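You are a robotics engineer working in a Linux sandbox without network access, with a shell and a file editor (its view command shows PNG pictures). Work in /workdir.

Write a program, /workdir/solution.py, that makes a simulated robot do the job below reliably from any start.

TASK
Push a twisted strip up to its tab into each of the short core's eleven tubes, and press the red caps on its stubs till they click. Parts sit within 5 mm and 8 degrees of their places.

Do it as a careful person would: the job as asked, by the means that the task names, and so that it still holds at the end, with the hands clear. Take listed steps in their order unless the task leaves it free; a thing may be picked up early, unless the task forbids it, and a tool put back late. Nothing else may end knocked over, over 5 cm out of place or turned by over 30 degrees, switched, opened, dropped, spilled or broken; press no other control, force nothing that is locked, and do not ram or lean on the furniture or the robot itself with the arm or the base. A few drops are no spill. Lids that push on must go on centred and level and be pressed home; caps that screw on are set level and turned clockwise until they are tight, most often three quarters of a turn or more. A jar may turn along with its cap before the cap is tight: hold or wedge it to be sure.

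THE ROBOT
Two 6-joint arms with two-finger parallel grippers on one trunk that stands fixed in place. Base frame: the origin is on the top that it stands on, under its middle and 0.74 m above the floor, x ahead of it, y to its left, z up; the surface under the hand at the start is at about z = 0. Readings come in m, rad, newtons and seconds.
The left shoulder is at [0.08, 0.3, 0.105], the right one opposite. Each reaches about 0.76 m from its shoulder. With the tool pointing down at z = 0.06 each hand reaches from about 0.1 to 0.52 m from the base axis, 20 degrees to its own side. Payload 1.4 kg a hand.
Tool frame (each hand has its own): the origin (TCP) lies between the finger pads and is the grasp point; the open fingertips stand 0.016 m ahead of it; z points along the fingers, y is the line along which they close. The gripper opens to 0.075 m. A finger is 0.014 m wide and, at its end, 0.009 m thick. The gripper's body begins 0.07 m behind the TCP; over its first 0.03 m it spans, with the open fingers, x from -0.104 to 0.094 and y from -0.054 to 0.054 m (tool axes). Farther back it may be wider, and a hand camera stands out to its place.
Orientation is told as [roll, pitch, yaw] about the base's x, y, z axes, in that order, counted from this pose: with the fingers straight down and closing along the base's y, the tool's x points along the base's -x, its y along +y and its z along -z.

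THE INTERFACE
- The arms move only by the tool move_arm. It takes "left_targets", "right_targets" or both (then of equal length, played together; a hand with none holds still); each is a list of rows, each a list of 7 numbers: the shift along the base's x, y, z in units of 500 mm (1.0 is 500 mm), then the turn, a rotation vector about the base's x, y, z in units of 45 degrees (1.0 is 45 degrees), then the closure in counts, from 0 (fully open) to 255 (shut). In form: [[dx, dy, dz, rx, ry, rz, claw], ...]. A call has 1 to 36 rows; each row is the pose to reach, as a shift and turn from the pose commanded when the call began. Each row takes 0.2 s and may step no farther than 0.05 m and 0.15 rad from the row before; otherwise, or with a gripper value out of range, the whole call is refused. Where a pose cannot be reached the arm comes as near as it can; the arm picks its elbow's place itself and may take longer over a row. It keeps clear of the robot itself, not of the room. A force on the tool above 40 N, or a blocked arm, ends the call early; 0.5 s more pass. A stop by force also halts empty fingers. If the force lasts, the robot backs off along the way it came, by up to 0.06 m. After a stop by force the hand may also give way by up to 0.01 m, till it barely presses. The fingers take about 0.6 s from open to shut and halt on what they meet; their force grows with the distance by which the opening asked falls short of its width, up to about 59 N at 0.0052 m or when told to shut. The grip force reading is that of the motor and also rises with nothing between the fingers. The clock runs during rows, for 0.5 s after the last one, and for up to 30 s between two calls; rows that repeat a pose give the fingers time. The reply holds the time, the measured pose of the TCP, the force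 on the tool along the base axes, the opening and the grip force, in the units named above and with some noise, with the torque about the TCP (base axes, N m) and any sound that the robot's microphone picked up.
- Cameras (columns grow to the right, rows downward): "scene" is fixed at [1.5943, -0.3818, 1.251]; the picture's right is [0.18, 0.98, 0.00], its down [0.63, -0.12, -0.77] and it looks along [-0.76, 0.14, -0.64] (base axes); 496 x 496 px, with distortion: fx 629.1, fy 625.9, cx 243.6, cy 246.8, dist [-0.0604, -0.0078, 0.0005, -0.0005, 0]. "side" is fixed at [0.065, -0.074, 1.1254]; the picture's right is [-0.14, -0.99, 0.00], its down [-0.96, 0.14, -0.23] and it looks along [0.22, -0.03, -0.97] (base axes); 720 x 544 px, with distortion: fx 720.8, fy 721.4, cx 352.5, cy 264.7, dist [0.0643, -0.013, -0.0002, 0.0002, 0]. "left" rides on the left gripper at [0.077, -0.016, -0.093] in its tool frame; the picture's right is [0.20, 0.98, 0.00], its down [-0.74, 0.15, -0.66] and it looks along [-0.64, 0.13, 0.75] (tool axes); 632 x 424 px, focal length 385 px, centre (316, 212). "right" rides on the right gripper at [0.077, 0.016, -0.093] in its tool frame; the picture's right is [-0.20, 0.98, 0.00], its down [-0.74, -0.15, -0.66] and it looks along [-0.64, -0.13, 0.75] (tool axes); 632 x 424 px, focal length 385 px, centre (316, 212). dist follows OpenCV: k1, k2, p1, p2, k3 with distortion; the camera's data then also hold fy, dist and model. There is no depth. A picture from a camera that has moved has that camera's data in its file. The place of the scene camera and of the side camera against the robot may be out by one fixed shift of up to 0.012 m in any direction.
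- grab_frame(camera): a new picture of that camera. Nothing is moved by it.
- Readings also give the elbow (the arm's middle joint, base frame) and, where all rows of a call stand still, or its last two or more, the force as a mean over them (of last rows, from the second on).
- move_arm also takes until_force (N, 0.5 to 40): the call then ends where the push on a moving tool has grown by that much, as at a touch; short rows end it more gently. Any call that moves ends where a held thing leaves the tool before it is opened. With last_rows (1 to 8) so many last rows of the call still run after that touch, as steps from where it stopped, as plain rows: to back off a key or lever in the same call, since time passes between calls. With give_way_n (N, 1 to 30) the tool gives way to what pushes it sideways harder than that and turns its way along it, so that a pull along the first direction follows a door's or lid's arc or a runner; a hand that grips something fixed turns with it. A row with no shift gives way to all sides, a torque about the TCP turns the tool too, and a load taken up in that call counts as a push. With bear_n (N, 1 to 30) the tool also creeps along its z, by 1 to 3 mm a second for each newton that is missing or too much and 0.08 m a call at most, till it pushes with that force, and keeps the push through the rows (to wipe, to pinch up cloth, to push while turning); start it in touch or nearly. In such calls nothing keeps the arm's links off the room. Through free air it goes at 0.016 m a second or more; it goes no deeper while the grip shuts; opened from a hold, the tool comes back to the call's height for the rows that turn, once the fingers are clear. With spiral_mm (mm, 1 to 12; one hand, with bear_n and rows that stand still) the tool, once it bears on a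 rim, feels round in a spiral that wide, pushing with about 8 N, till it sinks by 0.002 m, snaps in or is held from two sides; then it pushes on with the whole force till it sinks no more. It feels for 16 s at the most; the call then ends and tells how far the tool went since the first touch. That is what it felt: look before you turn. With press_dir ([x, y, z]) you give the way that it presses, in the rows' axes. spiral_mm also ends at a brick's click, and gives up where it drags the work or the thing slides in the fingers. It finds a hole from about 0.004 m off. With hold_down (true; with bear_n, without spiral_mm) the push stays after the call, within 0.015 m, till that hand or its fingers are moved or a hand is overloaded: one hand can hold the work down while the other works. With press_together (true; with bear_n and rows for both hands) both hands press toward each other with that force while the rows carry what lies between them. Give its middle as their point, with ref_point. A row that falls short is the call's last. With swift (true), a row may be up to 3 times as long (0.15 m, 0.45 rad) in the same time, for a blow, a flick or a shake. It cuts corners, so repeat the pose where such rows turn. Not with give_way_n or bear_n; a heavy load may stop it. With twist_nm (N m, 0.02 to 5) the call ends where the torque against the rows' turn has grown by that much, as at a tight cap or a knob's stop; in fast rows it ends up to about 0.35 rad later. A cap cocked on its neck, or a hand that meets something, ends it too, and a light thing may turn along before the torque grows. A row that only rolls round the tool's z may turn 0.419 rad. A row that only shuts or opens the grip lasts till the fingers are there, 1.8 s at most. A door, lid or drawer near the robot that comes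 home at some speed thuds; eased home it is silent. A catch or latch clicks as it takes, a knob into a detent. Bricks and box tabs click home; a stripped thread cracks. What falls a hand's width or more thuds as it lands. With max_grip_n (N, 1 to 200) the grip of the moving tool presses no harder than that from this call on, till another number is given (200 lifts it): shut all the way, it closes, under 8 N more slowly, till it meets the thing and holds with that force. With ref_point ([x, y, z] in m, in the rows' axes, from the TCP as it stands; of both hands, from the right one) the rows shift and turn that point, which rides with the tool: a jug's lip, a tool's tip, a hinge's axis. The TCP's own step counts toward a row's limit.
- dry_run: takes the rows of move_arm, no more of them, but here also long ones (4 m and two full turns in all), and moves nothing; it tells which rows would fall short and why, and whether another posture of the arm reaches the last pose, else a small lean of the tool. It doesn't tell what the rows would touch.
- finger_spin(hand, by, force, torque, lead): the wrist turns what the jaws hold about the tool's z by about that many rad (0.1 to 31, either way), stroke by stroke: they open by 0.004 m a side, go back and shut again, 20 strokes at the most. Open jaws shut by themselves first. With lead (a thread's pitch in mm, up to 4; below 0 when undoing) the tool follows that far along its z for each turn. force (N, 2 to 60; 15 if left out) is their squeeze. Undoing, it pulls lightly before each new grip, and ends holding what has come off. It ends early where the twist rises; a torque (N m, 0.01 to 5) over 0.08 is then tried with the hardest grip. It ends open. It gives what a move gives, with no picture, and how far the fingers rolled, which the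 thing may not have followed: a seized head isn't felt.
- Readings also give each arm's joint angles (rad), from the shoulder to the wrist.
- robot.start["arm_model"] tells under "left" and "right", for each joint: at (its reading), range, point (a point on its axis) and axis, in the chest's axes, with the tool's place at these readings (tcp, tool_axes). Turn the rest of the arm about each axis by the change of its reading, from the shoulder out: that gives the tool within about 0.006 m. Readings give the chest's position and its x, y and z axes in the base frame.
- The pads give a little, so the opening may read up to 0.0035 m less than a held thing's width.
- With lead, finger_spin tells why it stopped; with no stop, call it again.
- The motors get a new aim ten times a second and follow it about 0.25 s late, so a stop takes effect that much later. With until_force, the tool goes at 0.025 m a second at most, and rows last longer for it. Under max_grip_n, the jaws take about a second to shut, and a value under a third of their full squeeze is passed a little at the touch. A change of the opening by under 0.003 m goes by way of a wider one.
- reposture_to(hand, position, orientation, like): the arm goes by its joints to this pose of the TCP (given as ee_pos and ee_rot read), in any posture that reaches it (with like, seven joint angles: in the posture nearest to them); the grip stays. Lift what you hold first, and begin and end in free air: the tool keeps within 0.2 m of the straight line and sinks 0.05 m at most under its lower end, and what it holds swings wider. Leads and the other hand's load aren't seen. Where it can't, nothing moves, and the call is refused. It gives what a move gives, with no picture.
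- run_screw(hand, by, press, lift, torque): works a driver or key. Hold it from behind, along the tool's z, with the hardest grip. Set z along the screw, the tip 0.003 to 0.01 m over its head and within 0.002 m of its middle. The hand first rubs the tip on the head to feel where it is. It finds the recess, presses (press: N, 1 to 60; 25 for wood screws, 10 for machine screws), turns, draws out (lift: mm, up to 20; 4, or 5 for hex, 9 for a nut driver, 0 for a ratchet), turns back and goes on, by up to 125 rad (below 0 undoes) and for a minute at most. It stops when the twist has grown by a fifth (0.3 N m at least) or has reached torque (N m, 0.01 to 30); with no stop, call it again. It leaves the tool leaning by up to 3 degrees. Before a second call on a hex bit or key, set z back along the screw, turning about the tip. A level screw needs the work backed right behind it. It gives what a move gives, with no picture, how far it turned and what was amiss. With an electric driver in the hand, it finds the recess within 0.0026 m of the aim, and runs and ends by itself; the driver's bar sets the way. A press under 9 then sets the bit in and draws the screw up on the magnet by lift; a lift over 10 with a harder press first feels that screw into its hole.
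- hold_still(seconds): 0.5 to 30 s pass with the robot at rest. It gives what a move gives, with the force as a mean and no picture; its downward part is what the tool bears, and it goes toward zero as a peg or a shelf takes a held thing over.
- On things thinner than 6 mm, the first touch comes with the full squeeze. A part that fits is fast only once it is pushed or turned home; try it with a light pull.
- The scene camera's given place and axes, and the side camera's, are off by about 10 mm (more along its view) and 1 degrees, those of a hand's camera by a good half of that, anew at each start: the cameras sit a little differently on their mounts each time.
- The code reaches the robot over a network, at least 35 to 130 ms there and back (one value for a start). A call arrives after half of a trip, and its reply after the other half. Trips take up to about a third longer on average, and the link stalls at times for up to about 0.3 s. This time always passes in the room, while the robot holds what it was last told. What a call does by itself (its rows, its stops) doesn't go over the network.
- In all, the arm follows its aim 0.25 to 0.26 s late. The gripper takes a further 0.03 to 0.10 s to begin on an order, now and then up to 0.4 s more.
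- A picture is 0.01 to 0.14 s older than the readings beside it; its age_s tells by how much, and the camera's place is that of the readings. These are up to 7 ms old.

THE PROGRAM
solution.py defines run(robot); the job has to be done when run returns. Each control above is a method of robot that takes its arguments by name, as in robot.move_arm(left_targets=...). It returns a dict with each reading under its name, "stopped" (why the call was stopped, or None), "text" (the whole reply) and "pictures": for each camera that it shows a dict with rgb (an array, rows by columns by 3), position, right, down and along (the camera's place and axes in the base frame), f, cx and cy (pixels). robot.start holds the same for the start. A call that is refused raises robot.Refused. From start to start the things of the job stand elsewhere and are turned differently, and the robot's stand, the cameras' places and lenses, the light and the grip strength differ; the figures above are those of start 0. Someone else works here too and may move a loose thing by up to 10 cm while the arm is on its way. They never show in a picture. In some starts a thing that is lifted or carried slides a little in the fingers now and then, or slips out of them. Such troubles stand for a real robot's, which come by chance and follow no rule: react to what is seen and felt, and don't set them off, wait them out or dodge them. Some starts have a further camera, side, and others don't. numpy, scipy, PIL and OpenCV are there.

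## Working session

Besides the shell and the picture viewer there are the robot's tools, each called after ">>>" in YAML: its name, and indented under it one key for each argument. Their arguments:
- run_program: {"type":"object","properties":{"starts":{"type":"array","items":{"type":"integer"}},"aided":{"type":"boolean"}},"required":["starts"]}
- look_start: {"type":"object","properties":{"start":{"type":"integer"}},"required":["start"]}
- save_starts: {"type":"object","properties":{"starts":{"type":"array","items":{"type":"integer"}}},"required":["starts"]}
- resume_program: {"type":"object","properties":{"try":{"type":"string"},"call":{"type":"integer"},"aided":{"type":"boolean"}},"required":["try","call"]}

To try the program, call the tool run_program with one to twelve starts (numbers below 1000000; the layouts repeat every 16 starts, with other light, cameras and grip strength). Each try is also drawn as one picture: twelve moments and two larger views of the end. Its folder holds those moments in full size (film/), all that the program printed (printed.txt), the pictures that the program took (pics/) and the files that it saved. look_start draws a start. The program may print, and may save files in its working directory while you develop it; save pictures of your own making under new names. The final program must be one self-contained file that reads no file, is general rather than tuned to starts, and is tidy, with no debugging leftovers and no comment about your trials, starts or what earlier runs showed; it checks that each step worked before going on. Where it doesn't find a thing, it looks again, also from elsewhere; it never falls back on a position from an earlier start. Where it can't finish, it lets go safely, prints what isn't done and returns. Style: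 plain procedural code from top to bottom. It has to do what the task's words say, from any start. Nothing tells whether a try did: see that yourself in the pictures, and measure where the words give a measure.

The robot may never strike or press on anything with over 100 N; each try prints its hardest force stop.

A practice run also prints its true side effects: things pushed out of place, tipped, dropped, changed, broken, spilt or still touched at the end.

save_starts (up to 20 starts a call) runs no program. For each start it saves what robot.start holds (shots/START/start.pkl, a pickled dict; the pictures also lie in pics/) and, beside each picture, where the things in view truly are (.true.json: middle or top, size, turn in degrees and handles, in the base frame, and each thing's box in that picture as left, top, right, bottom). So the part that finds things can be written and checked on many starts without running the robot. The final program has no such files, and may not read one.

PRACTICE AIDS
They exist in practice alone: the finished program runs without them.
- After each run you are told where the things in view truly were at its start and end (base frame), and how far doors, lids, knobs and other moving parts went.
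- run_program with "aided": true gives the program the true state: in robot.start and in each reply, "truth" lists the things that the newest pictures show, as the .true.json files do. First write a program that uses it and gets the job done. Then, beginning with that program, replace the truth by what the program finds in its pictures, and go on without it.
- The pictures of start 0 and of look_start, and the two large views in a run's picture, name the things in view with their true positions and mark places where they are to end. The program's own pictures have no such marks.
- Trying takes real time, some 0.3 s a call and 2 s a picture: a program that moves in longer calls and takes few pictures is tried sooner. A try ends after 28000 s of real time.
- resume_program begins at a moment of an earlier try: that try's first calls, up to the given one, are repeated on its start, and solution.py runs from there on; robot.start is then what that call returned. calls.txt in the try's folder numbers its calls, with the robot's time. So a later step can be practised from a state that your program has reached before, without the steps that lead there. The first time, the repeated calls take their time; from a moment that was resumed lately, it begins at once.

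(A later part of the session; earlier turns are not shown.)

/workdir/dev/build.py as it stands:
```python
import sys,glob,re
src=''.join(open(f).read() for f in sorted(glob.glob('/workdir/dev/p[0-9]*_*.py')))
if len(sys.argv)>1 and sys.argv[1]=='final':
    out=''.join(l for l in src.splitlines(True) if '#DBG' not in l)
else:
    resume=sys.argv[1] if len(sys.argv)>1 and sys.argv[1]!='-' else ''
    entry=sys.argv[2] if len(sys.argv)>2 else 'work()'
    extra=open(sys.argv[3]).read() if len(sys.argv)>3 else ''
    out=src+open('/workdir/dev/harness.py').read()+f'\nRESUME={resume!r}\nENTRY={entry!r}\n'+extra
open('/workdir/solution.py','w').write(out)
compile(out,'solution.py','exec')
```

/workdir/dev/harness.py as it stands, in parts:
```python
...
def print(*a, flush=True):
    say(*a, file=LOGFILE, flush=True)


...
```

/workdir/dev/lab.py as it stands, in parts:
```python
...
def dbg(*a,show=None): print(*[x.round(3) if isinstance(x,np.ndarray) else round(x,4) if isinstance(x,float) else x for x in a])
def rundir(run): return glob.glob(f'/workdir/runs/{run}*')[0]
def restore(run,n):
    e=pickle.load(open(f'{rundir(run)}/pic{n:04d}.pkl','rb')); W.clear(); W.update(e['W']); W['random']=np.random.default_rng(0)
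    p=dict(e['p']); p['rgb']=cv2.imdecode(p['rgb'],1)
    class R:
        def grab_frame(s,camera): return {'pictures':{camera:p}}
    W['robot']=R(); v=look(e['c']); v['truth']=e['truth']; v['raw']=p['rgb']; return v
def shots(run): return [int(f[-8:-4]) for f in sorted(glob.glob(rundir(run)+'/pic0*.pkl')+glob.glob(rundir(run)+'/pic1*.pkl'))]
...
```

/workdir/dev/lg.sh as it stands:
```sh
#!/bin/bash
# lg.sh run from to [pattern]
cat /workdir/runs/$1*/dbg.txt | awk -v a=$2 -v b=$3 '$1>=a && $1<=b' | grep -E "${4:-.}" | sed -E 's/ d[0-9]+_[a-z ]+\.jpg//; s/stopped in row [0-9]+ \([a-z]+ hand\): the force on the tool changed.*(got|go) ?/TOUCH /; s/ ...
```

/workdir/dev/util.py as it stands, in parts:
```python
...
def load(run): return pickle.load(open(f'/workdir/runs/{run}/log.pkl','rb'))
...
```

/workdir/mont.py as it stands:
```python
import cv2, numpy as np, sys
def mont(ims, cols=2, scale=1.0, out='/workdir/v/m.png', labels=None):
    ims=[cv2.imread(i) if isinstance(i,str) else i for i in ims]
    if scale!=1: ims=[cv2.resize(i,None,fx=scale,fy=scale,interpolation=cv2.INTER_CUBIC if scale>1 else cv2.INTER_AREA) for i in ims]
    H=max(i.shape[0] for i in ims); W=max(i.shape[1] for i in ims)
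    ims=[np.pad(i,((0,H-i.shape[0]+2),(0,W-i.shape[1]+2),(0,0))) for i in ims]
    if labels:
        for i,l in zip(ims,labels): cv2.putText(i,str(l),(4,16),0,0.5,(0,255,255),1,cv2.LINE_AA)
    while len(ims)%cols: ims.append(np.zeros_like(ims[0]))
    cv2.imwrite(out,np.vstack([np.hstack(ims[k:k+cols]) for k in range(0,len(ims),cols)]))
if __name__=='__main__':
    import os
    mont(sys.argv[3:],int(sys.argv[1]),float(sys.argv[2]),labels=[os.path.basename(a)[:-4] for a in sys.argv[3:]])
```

View /workdir/v/m.png

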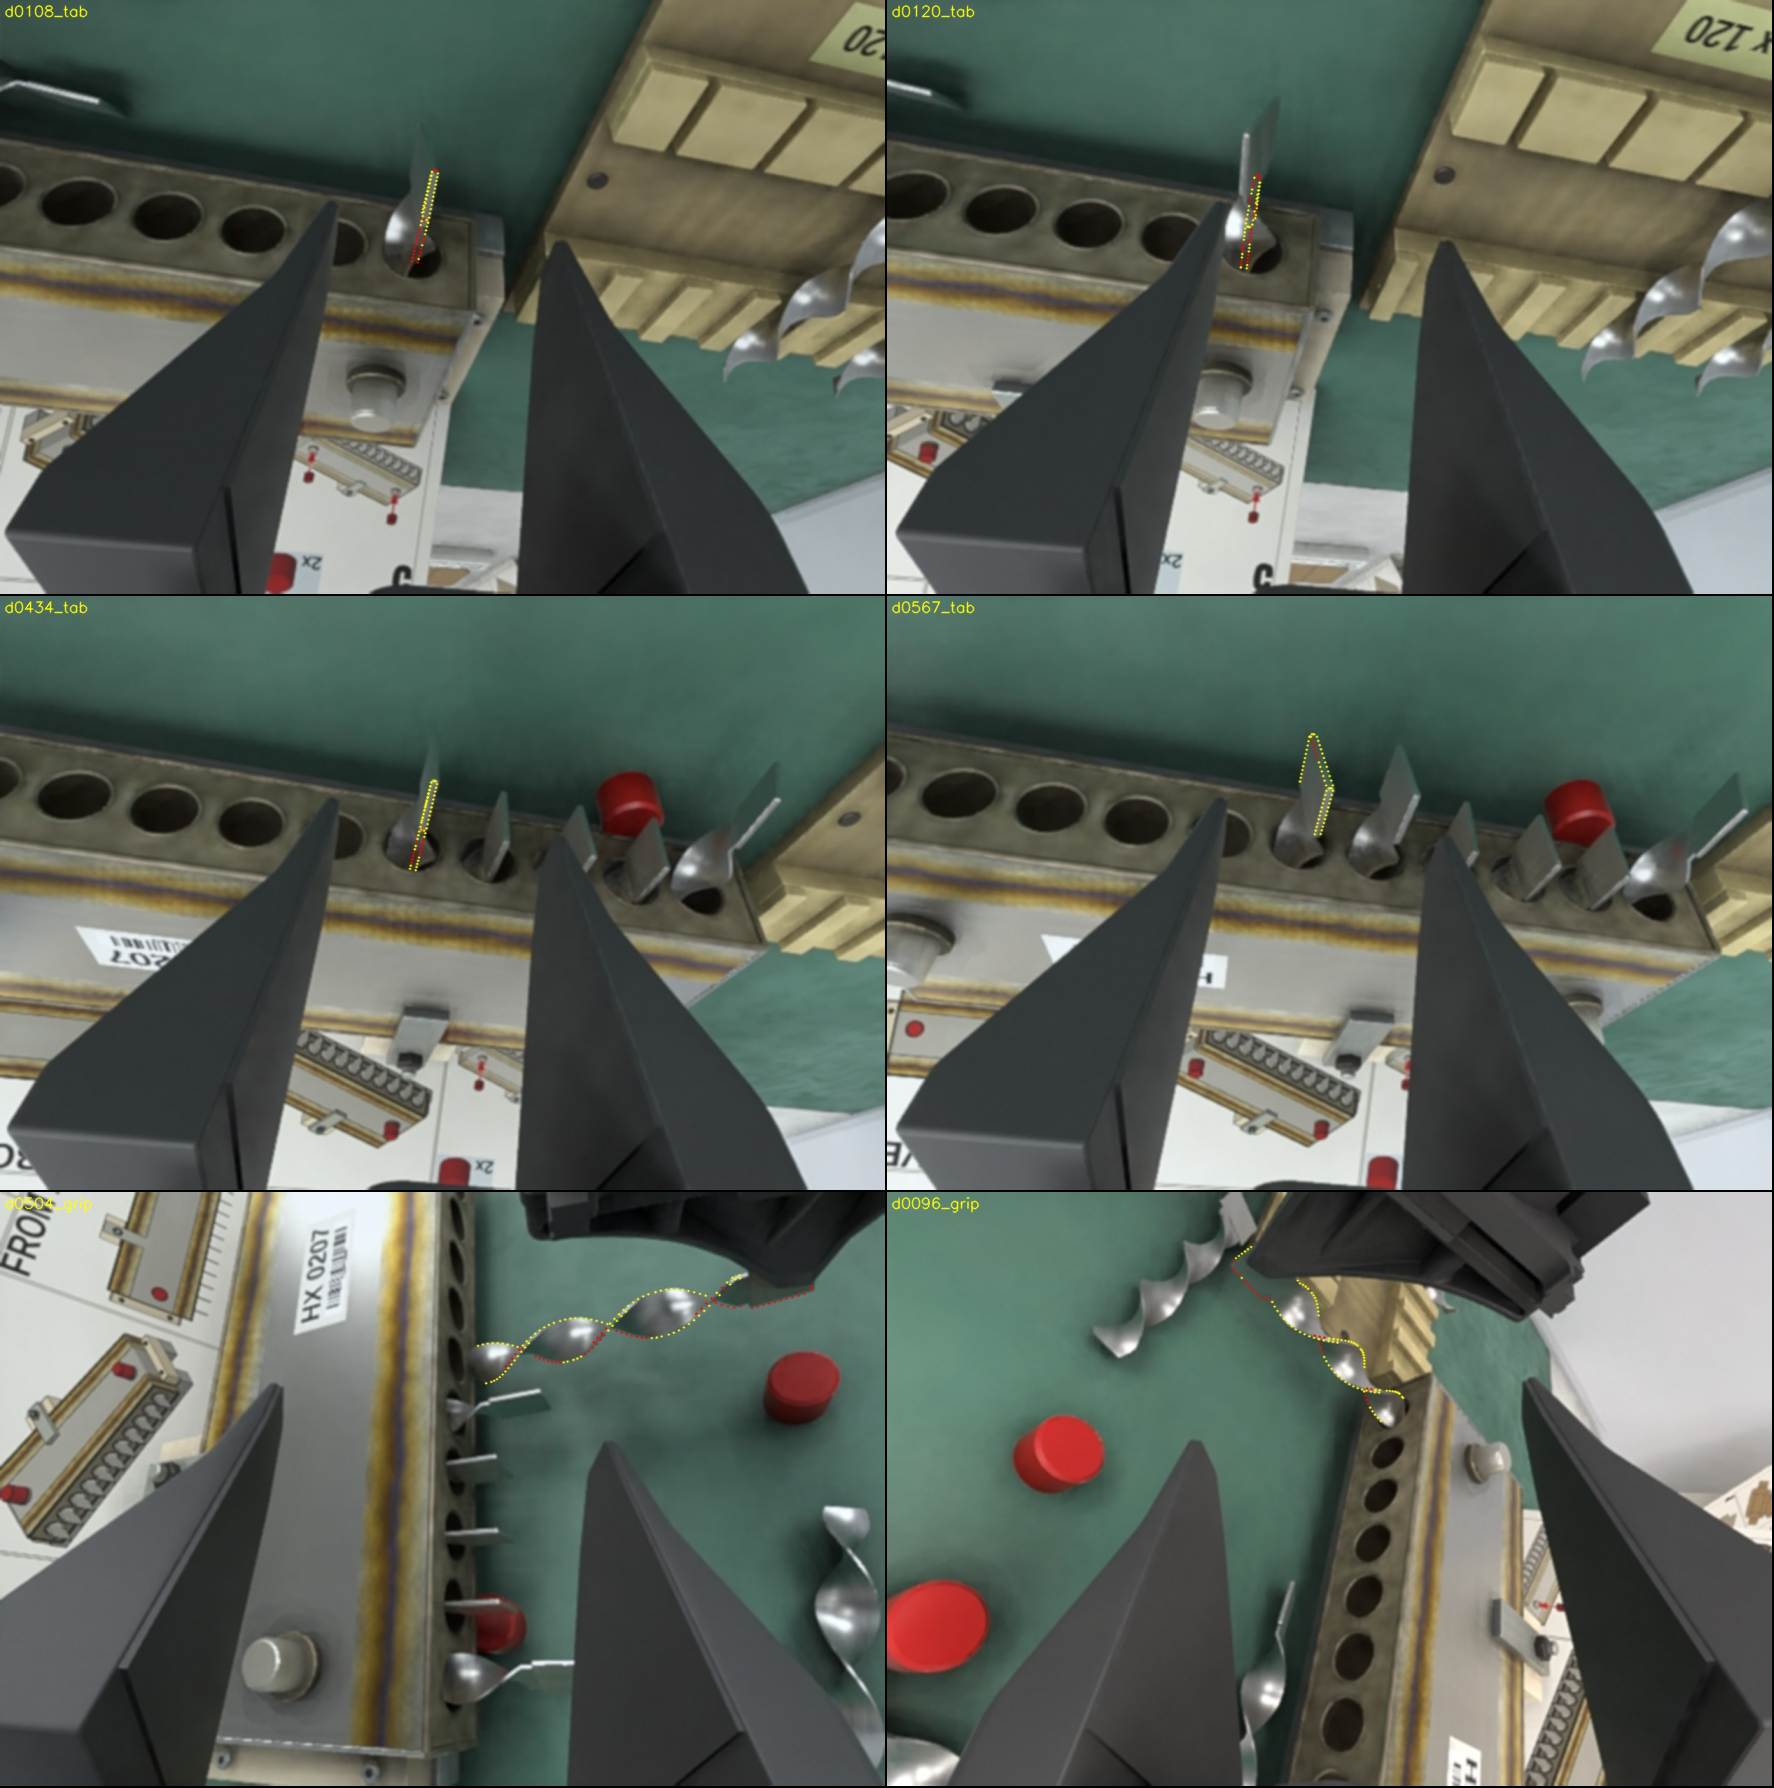

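```bash
cd /workdir/dev; cat > t35.py <<'E'
from lab import *
import re
for run in sys.argv[1:]:
    log=open(rundir(run)+'/dbg.txt').read().split('\n'); sh=shots(run); last=None
    def truth(n): return pickle.load(open(f'{rundir(run)}/pic{n:04d}.pkl','rb'))['truth']
    for i,l in enumerate(log):
        if ' plan ' in l: plan=l
        if ' shut ' in l: shut=l.split()[2]
        if ' down ' in l: down=l.split()[2]
        if ' laid ' in l:
            n=int(l.split()[0]); p=np.array(eval(l.split()[2])); m=[k for k in sh if k>n]
            if not m: continue
            t=min(truth(m[0]),key=lambda x:np.linalg.norm(np.array(x['centre'])-p))
            print(plan.split(' ',3)[3][:42],shut,'down',down,'|',' '.join(l.split()[:1]+l.split()[2:]),'->',t['centre'],t['yaw'],t['tilt'])
    for n in sh:
        c=sorted(tuple(x['centre']) for x in truth(n) if x['name'][0]=='r')
        new=[x for x in c if last is not None and all(np.linalg.norm(np.subtract(x,y))>0.003 for y in last)]
        if new: print('cap',n,new)
        last=(last or [])+c
E
python t35.py 017_start17 017_start21; ./lg.sh 017_start21 207 237; ./lg.sh 017_start21 344 392;
```

```text
(0.023, 0, 15, -1, 0.001, 0.027, 0) True  0.0081 down 0.85 | 416 [0.235,-0.012,0.009] 48.76 -50 0.0078 -> [0.243, -0.009, 0.009] 47.0 105
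(-0.018, -16, 15, 1, 0.001, 0.027, 0) True 0.0037 down 2.706 | 433 [0.211,-0.198,0.009] 2.585 -50 0.0028 -> [0.21, -0.2, 0.009] -11.0 105
(-0.019, -16, 15, 1, 0.001, 0.027, 0) True 0.004 down 1.84 | 449 [0.187,-0.207,0.009] -10.28 -50 0.0034 -> [0.184, -0.211, 0.009] -24.0 120
(-0.019, -24, 5, -1, 0.001, 0.027, 0) True 0.0035 down 2.883 | 471 [0.215,-0.147,0.009] -39.35 -50 0.0029 -> [0.207, -0.15, 0.009] -58.0 48
(-0.016, -8, 15, 1, 0.003, 0.027, 0) True  0.0067 down 4.864 | 594 [0.228,-0.012,0.009] -28.38 -50 0.0033 -> [0.223, -0.017, 0.009] -46.0 132
(-0.032, 24, 15, 1, 0.007, 0.027, 0) True  0.0047 down 7.094 | 672 [0.216,-0.183,0.009] -7.783 50 0.002 -> [0.216, -0.189, 0.009] -10.0 120
(10, -15, 0.046) True  0.0224 down 4.354 | 767 [0.268,0.017,0.009] -6.304 0 0.0223 -> [0.273, 0.017, 0.01] -16.0 0
cap 771 [(0.273, 0.017, 0.01)]
cap 883 [(0.411, 0.028, 0.111)]
cap 895 [(0.415, 0.03, 0.081)]
cap 912 [(0.414, -0.239, 0.111)]
cap 924 [(0.415, -0.24, 0.081)]
(40, 0, 0.046) True  0.0227 down 1.258 | 70 [0.179,0.115,0.01] -0.9095 0 0.0227 -> [0.174, 0.121, 0.01] -27.0 0
(0.04, 24, 5, 1, 0.001, 0.027, 0) True  0.0028 down 6.403 | 224 [0.262,0.059,0.009] -94.06 43.86 0.0011 -> [0.276, 0.054, 0.009] -125.0 132
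(0.004, 8, 5, 1, 0.007, 0.027, 0) True  0.0069 down 3.355 | 249 [0.251,0.122,0.009] -84.49 50 0.0068 -> [0.239, 0.133, 0.009] -83.0 105
(0.008, 16, 15, 1, 0.001, 0.027, 0) True  0.004 down 3.394 | 265 [0.248,0.154,0.009] -90.6 50 0.0037 -> [0.237, 0.157, 0.009] -105.0 132
(-0.029, 16, 15, -1, 0.007, 0.027, 0) True 0.0078 down 1.986 | 342 [0.146,-0.132,0.009] -115.2 50 0.0075 -> [0.131, -0.128, 0.009] -113.0 105
(0.009, 8, 25, 1, 0.003, 0.027, 0) True  0.0042 down 6.44 | 363 [0.172,-0.065,0.009] 12.4 50 0.0031 -> [0.163, -0.054, 0.009] -7.0 132
(0.004, 8, 5, 1, 0.005, 0.027, 0) True  0.0074 down 1.795 | 403 [0.261,-0.003,0.009] -85.12 50 0.0073 -> [0.256, 0.002, 0.009] -84.0 132
cap 74 [(0.174, 0.121, 0.01)]
cap 388 [(0.305, 0.211, 0.01)]
cap 535 [(0.175, 0.134, 0.01)]
cap 615 [(0.312, 0.204, 0.01)]
cap 641 [(0.177, 0.157, 0.01), (0.307, 0.146, 0.01)]
207 tab True 0.7555 [-0.2,1.3,-1.4,-4.3,-0.0,-0.0] [(0.359, 0.043, 5)]
207 sim 492.1 real 815 cpu 185
207 chose 3 left [0.298,0.045,0.009] -95.21 44.63 True 
210 close True 180.4 [0.304,0.052,0.01] -95.34 45.93
210 plan -0.0006091 (0.04, 24, 5, 1, 0.001, 0.027, 0) True 
214 down 4.109 [-1.2,0.4,-0.6] [-6.0, 0.9, 13.9] 
215 at grasp [-0.5,-0.2,-4.7,0.0,0.2,-0.1] 
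216 shut 0.0028 59.7 True [-0.4,-2.0,-5.2,0.1,0.2,-2.4] 
223 down 6.403 [3.9,1.5,0.0] [-9.5, -1.0, 20.1] 
224 laid [0.262,0.059,0.009] -94.06 43.86 0.0011 
226 sim 534.7 real 877 cpu 200
226 chose 3 left [0.262,0.059,0.009] -94.06 43.86 False 
228 close False 0 [0.262,0.059,0.009] -94.06 43.86
230 scan False 0 [0.262,0.059,0.009] -94.06 43.86
230 sim 544.9 real 903 cpu 213
230 chose 3 left [0.189,0.237,0.009] -101 73.41 True 
232 close True 194.5 [0.195,0.243,0.013] -100.7 75.13
232 plan -0.001057 (0.008, 16, 5, 1, 0.005, 0.027, 0) True 
233   >> left OOR: row 1 (row 1: the arm would meet the robot's body; short by 0.012 m and 0.07 rad)
233 sim 572.0 real 944 cpu 231
233 chose 3 left [0.277,0.037,0.012] 55.46 77.24 True 
235 close False 154.2 [0.267,0.025,0.01] 55.08 -59.7
237 scan True 202.3 [0.283,0.046,0.015] -124.9 48.35
237 plan -0.002261 (0.004, 8, 5, 1, 0.007, 0.027, 0) True 
344 sim 838.4 real 1371 cpu 345
344 chose 4 left [0.146,-0.132,0.009] -115.2 50 False 
347 close True 203.3 [0.14,-0.132,0.01] -113.2 71.41
347 plan 0.0009707 (0.009, 8, 25, 1, 0.003, 0.027, 0) True 
351 down 5.027 [-0.259,0.606,-0.08] [0.4, 3.5, 14.1] 
352 at grasp [-3.8,-0.2,-6.3,-0.1,-0.2,-0.1] 
353 shut 0.0042 59.8 True [-3.9,0.7,-6.3,-0.2,-0.4,-0.1] 
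355   >> left OOR: row 6 (row 6: the arm would meet the other arm; short by 0.008 m and 0.07 rad)
355 give up True [0.176,-0.214,0.085] 
362 down 6.44 [1.5,-3.2,0.0] [-3.1, 3.4, 22.8] 
363 laid [0.172,-0.065,0.009] 12.4 50 0.0031 
365 sim 884.1 real 1445 cpu 357
365 chose 4 left [0.171,0.028,0.011] -31.73 68.96 True 
367 close True 216.4 [0.169,0.032,0.009] -31.65 74.87
367 plan 1.743e-05 (0.05, 8, 25, 1, 0.001, 0.027, 0) True 
372 down 2.564 [1.2,0.7,0.2] [-2.3, 1.1, 9.5] 
373 at grasp [-1.9,-0.1,-3.2,-0.1,-0.0,0.3] 
374 shut 0.0039 59.8 True [-3.6,1.3,-3.4,-0.1,-0.4,0.4] 
380 down 6.087 [6.6,6.4,0.0] [-5.2, -4.8, 21.6] 
380 give up True [0.159,0.5,0.026] 
390 sim 984.1 real 1612 cpu 427
390 chose 4 left [0.145,0.455,0.009] 64.85 46.63 True 
392 close True 255.2 [0.142,0.457,0.009] 65.07 47.34
392 plan 0.001597 (0.004, 8, 5, 1, 0.005, 0.027, 0) True 
```

```bash
cd /workdir/dev; wc -l p*.py harness.py build.py; cat p1_base.py
```

```text
  194 p1_base.py
  217 p2_see.py
  215 p3_strip.py
  166 p4_map.py
  292 p5_move.py
   86 p6_find.py
  271 p7_strips.py
  245 p8_insert.py
  189 p9_caps.py
  113 p9_main.py
  119 harness.py
   11 build.py
 2118 total
"""Push eleven twisted strips into the short core's tubes, then press the red caps onto its stubs.

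The hand cameras calibrate both arms on the core and map the loose parts. One hand holds a strip
by its tab while the other hand's camera guides it into the tube.
"""
import itertools

import cv2
import numpy as np
from scipy.spatial import cKDTree
from scipy.spatial.distance import cdist
from scipy.spatial.transform import Rotation

HANDS = ("left", "right")
SIDE = {"left": 1.0, "right": -1.0}
OTHER = {"left": "right", "right": "left"}
EX, EY, EZ = np.eye(3)
DOWN = np.diag([-1.0, 1.0, -1.0])
DEG = np.pi / 180

# The arm: link lengths, the forearm's bend, the tool's offset from the roll axis, joint ranges.
UPPER, FORE, BEND, WRIST, TOOL, CRANK = 0.264, 0.2522, 0.2402, 0.074, 0.166, 0.0443
Q_LOW = np.array([-2.0, -1.535, 0.035, -1.535, -1.535, -2.059])
Q_HIGH = np.array([2.0, 2.059, 3.054, 1.535, 1.535, 2.059])
FULL_OPENING, FINGER_TIP = 0.075, 0.013
# A finger's cross-sections in the tool frame: z, the x of its sloping back, its thickness.
FINGER = np.array([(0.012, -0.006, 0.0025), (-0.014, -0.027, 0.007), (-0.033, -0.043, 0.0145),
                   (-0.048, -0.062, 0.021), (-0.058, -0.097, 0.027), (-0.070, -0.097, 0.029)])

# The core. Its frame lies in the middle mouth, with x along the tubes and z up.
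TUBES, TUBE_PITCH, TUBE_RADIUS, TUBE_Z = 11, 0.028, 0.0105, 0.045
MOUTHS = np.outer(5 - np.arange(TUBES), EY) * TUBE_PITCH
LABEL = (0.0476, 0.0778, -0.0901, -0.0198, 0.0214)
STUBS, STUB_TOP, COLLAR_TOP, CORE_TOP = np.array([(0.0565, 0.135), (0.0565, -0.135)]), 0.0855, 0.071, 0.067
# Boxes in its frame, with z from the table: body, brackets, clamp, capped stubs; the racks' plates and combs.
FIXTURES = np.array([[(0, 0.12), (-0.166, 0.166), (0, CORE_TOP)], [(0, 0.115), (-0.192, 0.192), (0, 0.03)],
                     [(0.085, 0.16), (-0.016, 0.016), (0, 0.11)]]
                    + [[(x - 0.012, x + 0.012), (y - 0.012, y + 0.012), (0, 0.09)] for x, y in STUBS]
                    + [[x, y, (0, z)] for y in ((0.198, 0.403), (-0.37, -0.198))
                       for x, z in (((-0.103, 0.067), 0.008), ((-0.074, -0.048), 0.025), ((0.011, 0.055), 0.029))])
RACKED_Z, WALL = 0.03, 0.6

# All that the program knows: readings, commands, calibration and the map of the parts.
W = {}


# ---------------------------------------------------------------- geometry

def rot(v):
    return cv2.Rodrigues(np.asarray(v, float))[0]


def rotvec(R):
    return Rotation.from_matrix(R).as_rotvec()


def pose(R=np.eye(3), p=(0, 0, 0)):
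    T = np.eye(4)
    T[:3, :3], T[:3, 3] = R, p
    return T


def inv(T):
    return pose(T[:3, :3].T, -T[:3, :3].T @ T[:3, 3])


def apply(T, X):
    return np.asarray(X) @ T[:3, :3].T + T[:3, 3]


def nudge(T, x):
    """T moved by a shift and a turn that are given in its own axes."""
    return T @ pose(rot(x[3:6]), x[:3])


def gap(A, B):
    """The shift and turn, in A's axes, that lead from A to B."""
    D = inv(A) @ B
    return np.r_[D[:3, 3], rotvec(D[:3, :3])]


def shifted(T, d):
    return pose(T[:3, :3], T[:3, 3] + d)


def unit(v):
    return v / (np.linalg.norm(v, axis=-1, keepdims=True) + 1e-12)


def heading(T):
    return np.arctan2(T[1, 0], T[0, 0])


def wrap(a, period=2 * np.pi):
    return (a + period / 2) % period - period / 2


# ---------------------------------------------------------------- kinematics

def arm_chain(h, q):
    """The tool's pose, and the shoulder, elbow, pitch joint and wrist centre."""
    pitch = q[1] + q[2] + q[3]
    angles = np.array([q[1], q[1] + q[2] - BEND, pitch])
    lengths = np.array([UPPER, FORE, WRIST])
    out = 0.02 + np.r_[0, np.cumsum(lengths * np.sin(angles))]
    up = 0.105 + np.r_[0, np.cumsum(lengths * np.cos(angles))]
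    joints = np.c_[0.06 + out * np.cos(q[0]), 0.3 * SIDE[h] + out * np.sin(q[0]), up]
    R = rot(EZ * q[0]) @ rot(EY * pitch) @ rot(EX * q[4]) @ rot(EZ * q[5])
    return pose(R, joints[3] + R @ (CRANK, 0, TOOL)), joints


def fk(h, q):
    return arm_chain(h, q)[0]


def ik(h, T):
    """Joint angles for a tool pose, whatever their ranges; None where it is too far."""
    R = T[:3, :3]
    w = T[:3, 3] - R @ (CRANK, 0, TOOL) - (0.06, 0.3 * SIDE[h], 0.105)
    turn = np.arctan2(w[1], w[0])
    M = rot(-EZ * turn) @ R
    pitch = np.arctan2(M[0, 2], M[2, 2]) % (2 * np.pi)
    out = np.hypot(w[0], w[1]) - 0.02 - WRIST * np.sin(pitch)
    up = w[2] - WRIST * np.cos(pitch)
    c = (out ** 2 + up ** 2 - UPPER ** 2 - FORE ** 2) / (2 * UPPER * FORE)
    if abs(c) >= 1:
        return None
    elbow = np.arccos(c)
    lean = np.arctan2(out, up) - np.arctan2(FORE * np.sin(elbow), UPPER + FORE * np.cos(elbow))
    return np.array([turn, lean, elbow + BEND, pitch - lean - elbow - BEND,
                     -np.arcsin(np.clip(M[1, 2], -1, 1)), np.arctan2(M[1, 0], M[1, 1])])


def read_pose(h):
    r = W["reply"]
    return pose(Rotation.from_euler("xyz", r[h + "_ee_rot"]).as_matrix() @ DOWN, r[h + "_ee_pos"])


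def given_pose(picture):
    u, _, vt = np.linalg.svd(np.c_[picture["right"], picture["down"], picture["along"]])
    return pose(u @ vt, picture["position"])


# ---------------------------------------------------------------- calibration
# Unknowns: for each arm six joint offsets and six errors of its camera's mount; the core's x, y, yaw.

def offsets(h, x=None):
    k = 12 * HANDS.index(h)
    return (W["cal"] if x is None else x)[k:k + 6]


def mount(h, x=None):
    k = 12 * HANDS.index(h) + 6
    return nudge(W["mount"][h], (W["cal"] if x is None else x)[k:k + 6])


def camera_pose(h, q, x=None):
    return fk(h, q + offsets(h, x)) @ mount(h, x)


def core_pose(x=None):
    cx, cy, yaw = (W["cal"] if x is None else x)[24:]
    return pose(rot(EZ * yaw), (cx, cy, TUBE_Z))


def start_calibration(start):
    arm = np.r_[np.array([0.7, 1.2, 1.0, 1.5, 1.6, 1.6]) * DEG, 0.004, 0.004, 0.008, [0.5 * DEG] * 3]
    W["mount"] = {h: inv(read_pose(h)) @ given_pose(start["pictures"][h]) for h in HANDS}
    W["cal"] = np.r_[np.zeros(24), 0.33, -0.1, 0.0]
    W["cov"] = np.diag(np.r_[arm, arm, 0.3, 0.3, 0.3] ** 2)
    W["tints"] = {h: [] for h in HANDS}


def slopes(f, x):
    return np.array([(f(x + 1e-6 * e) - f(x - 1e-6 * e)) / 2e-6 for e in np.eye(len(x))]).T


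def learn(residual, noise):
    """An iterated Kalman update of the calibration from a residual that should be zero."""
    x = W["cal"]
    for _ in range(3):
        J = slopes(residual, x)
        gain = W["cov"] @ J.T @ np.linalg.inv(J @ W["cov"] @ J.T + noise)
        x = W["cal"] - gain @ (residual(x) + J @ (W["cal"] - x))
    keep = np.eye(len(x)) - gain @ J
    W["cal"], W["cov"] = x, keep @ W["cov"] @ keep.T + gain @ noise @ gain.T


def joint_play(view, T):
    """The covariance that the joints' play gives to a pose T measured in this view."""
    h, q = view["hand"], view["q"]
    seen = inv(camera_pose(h, q)) @ T
    J = slopes(lambda d: gap(T, camera_pose(h, q + d) @ seen), np.zeros(6))
    return J @ np.diag((np.array([0.2, 0.1, 0.1, 0.15, 0.2, 0.2]) * DEG) ** 2) @ J.T
```

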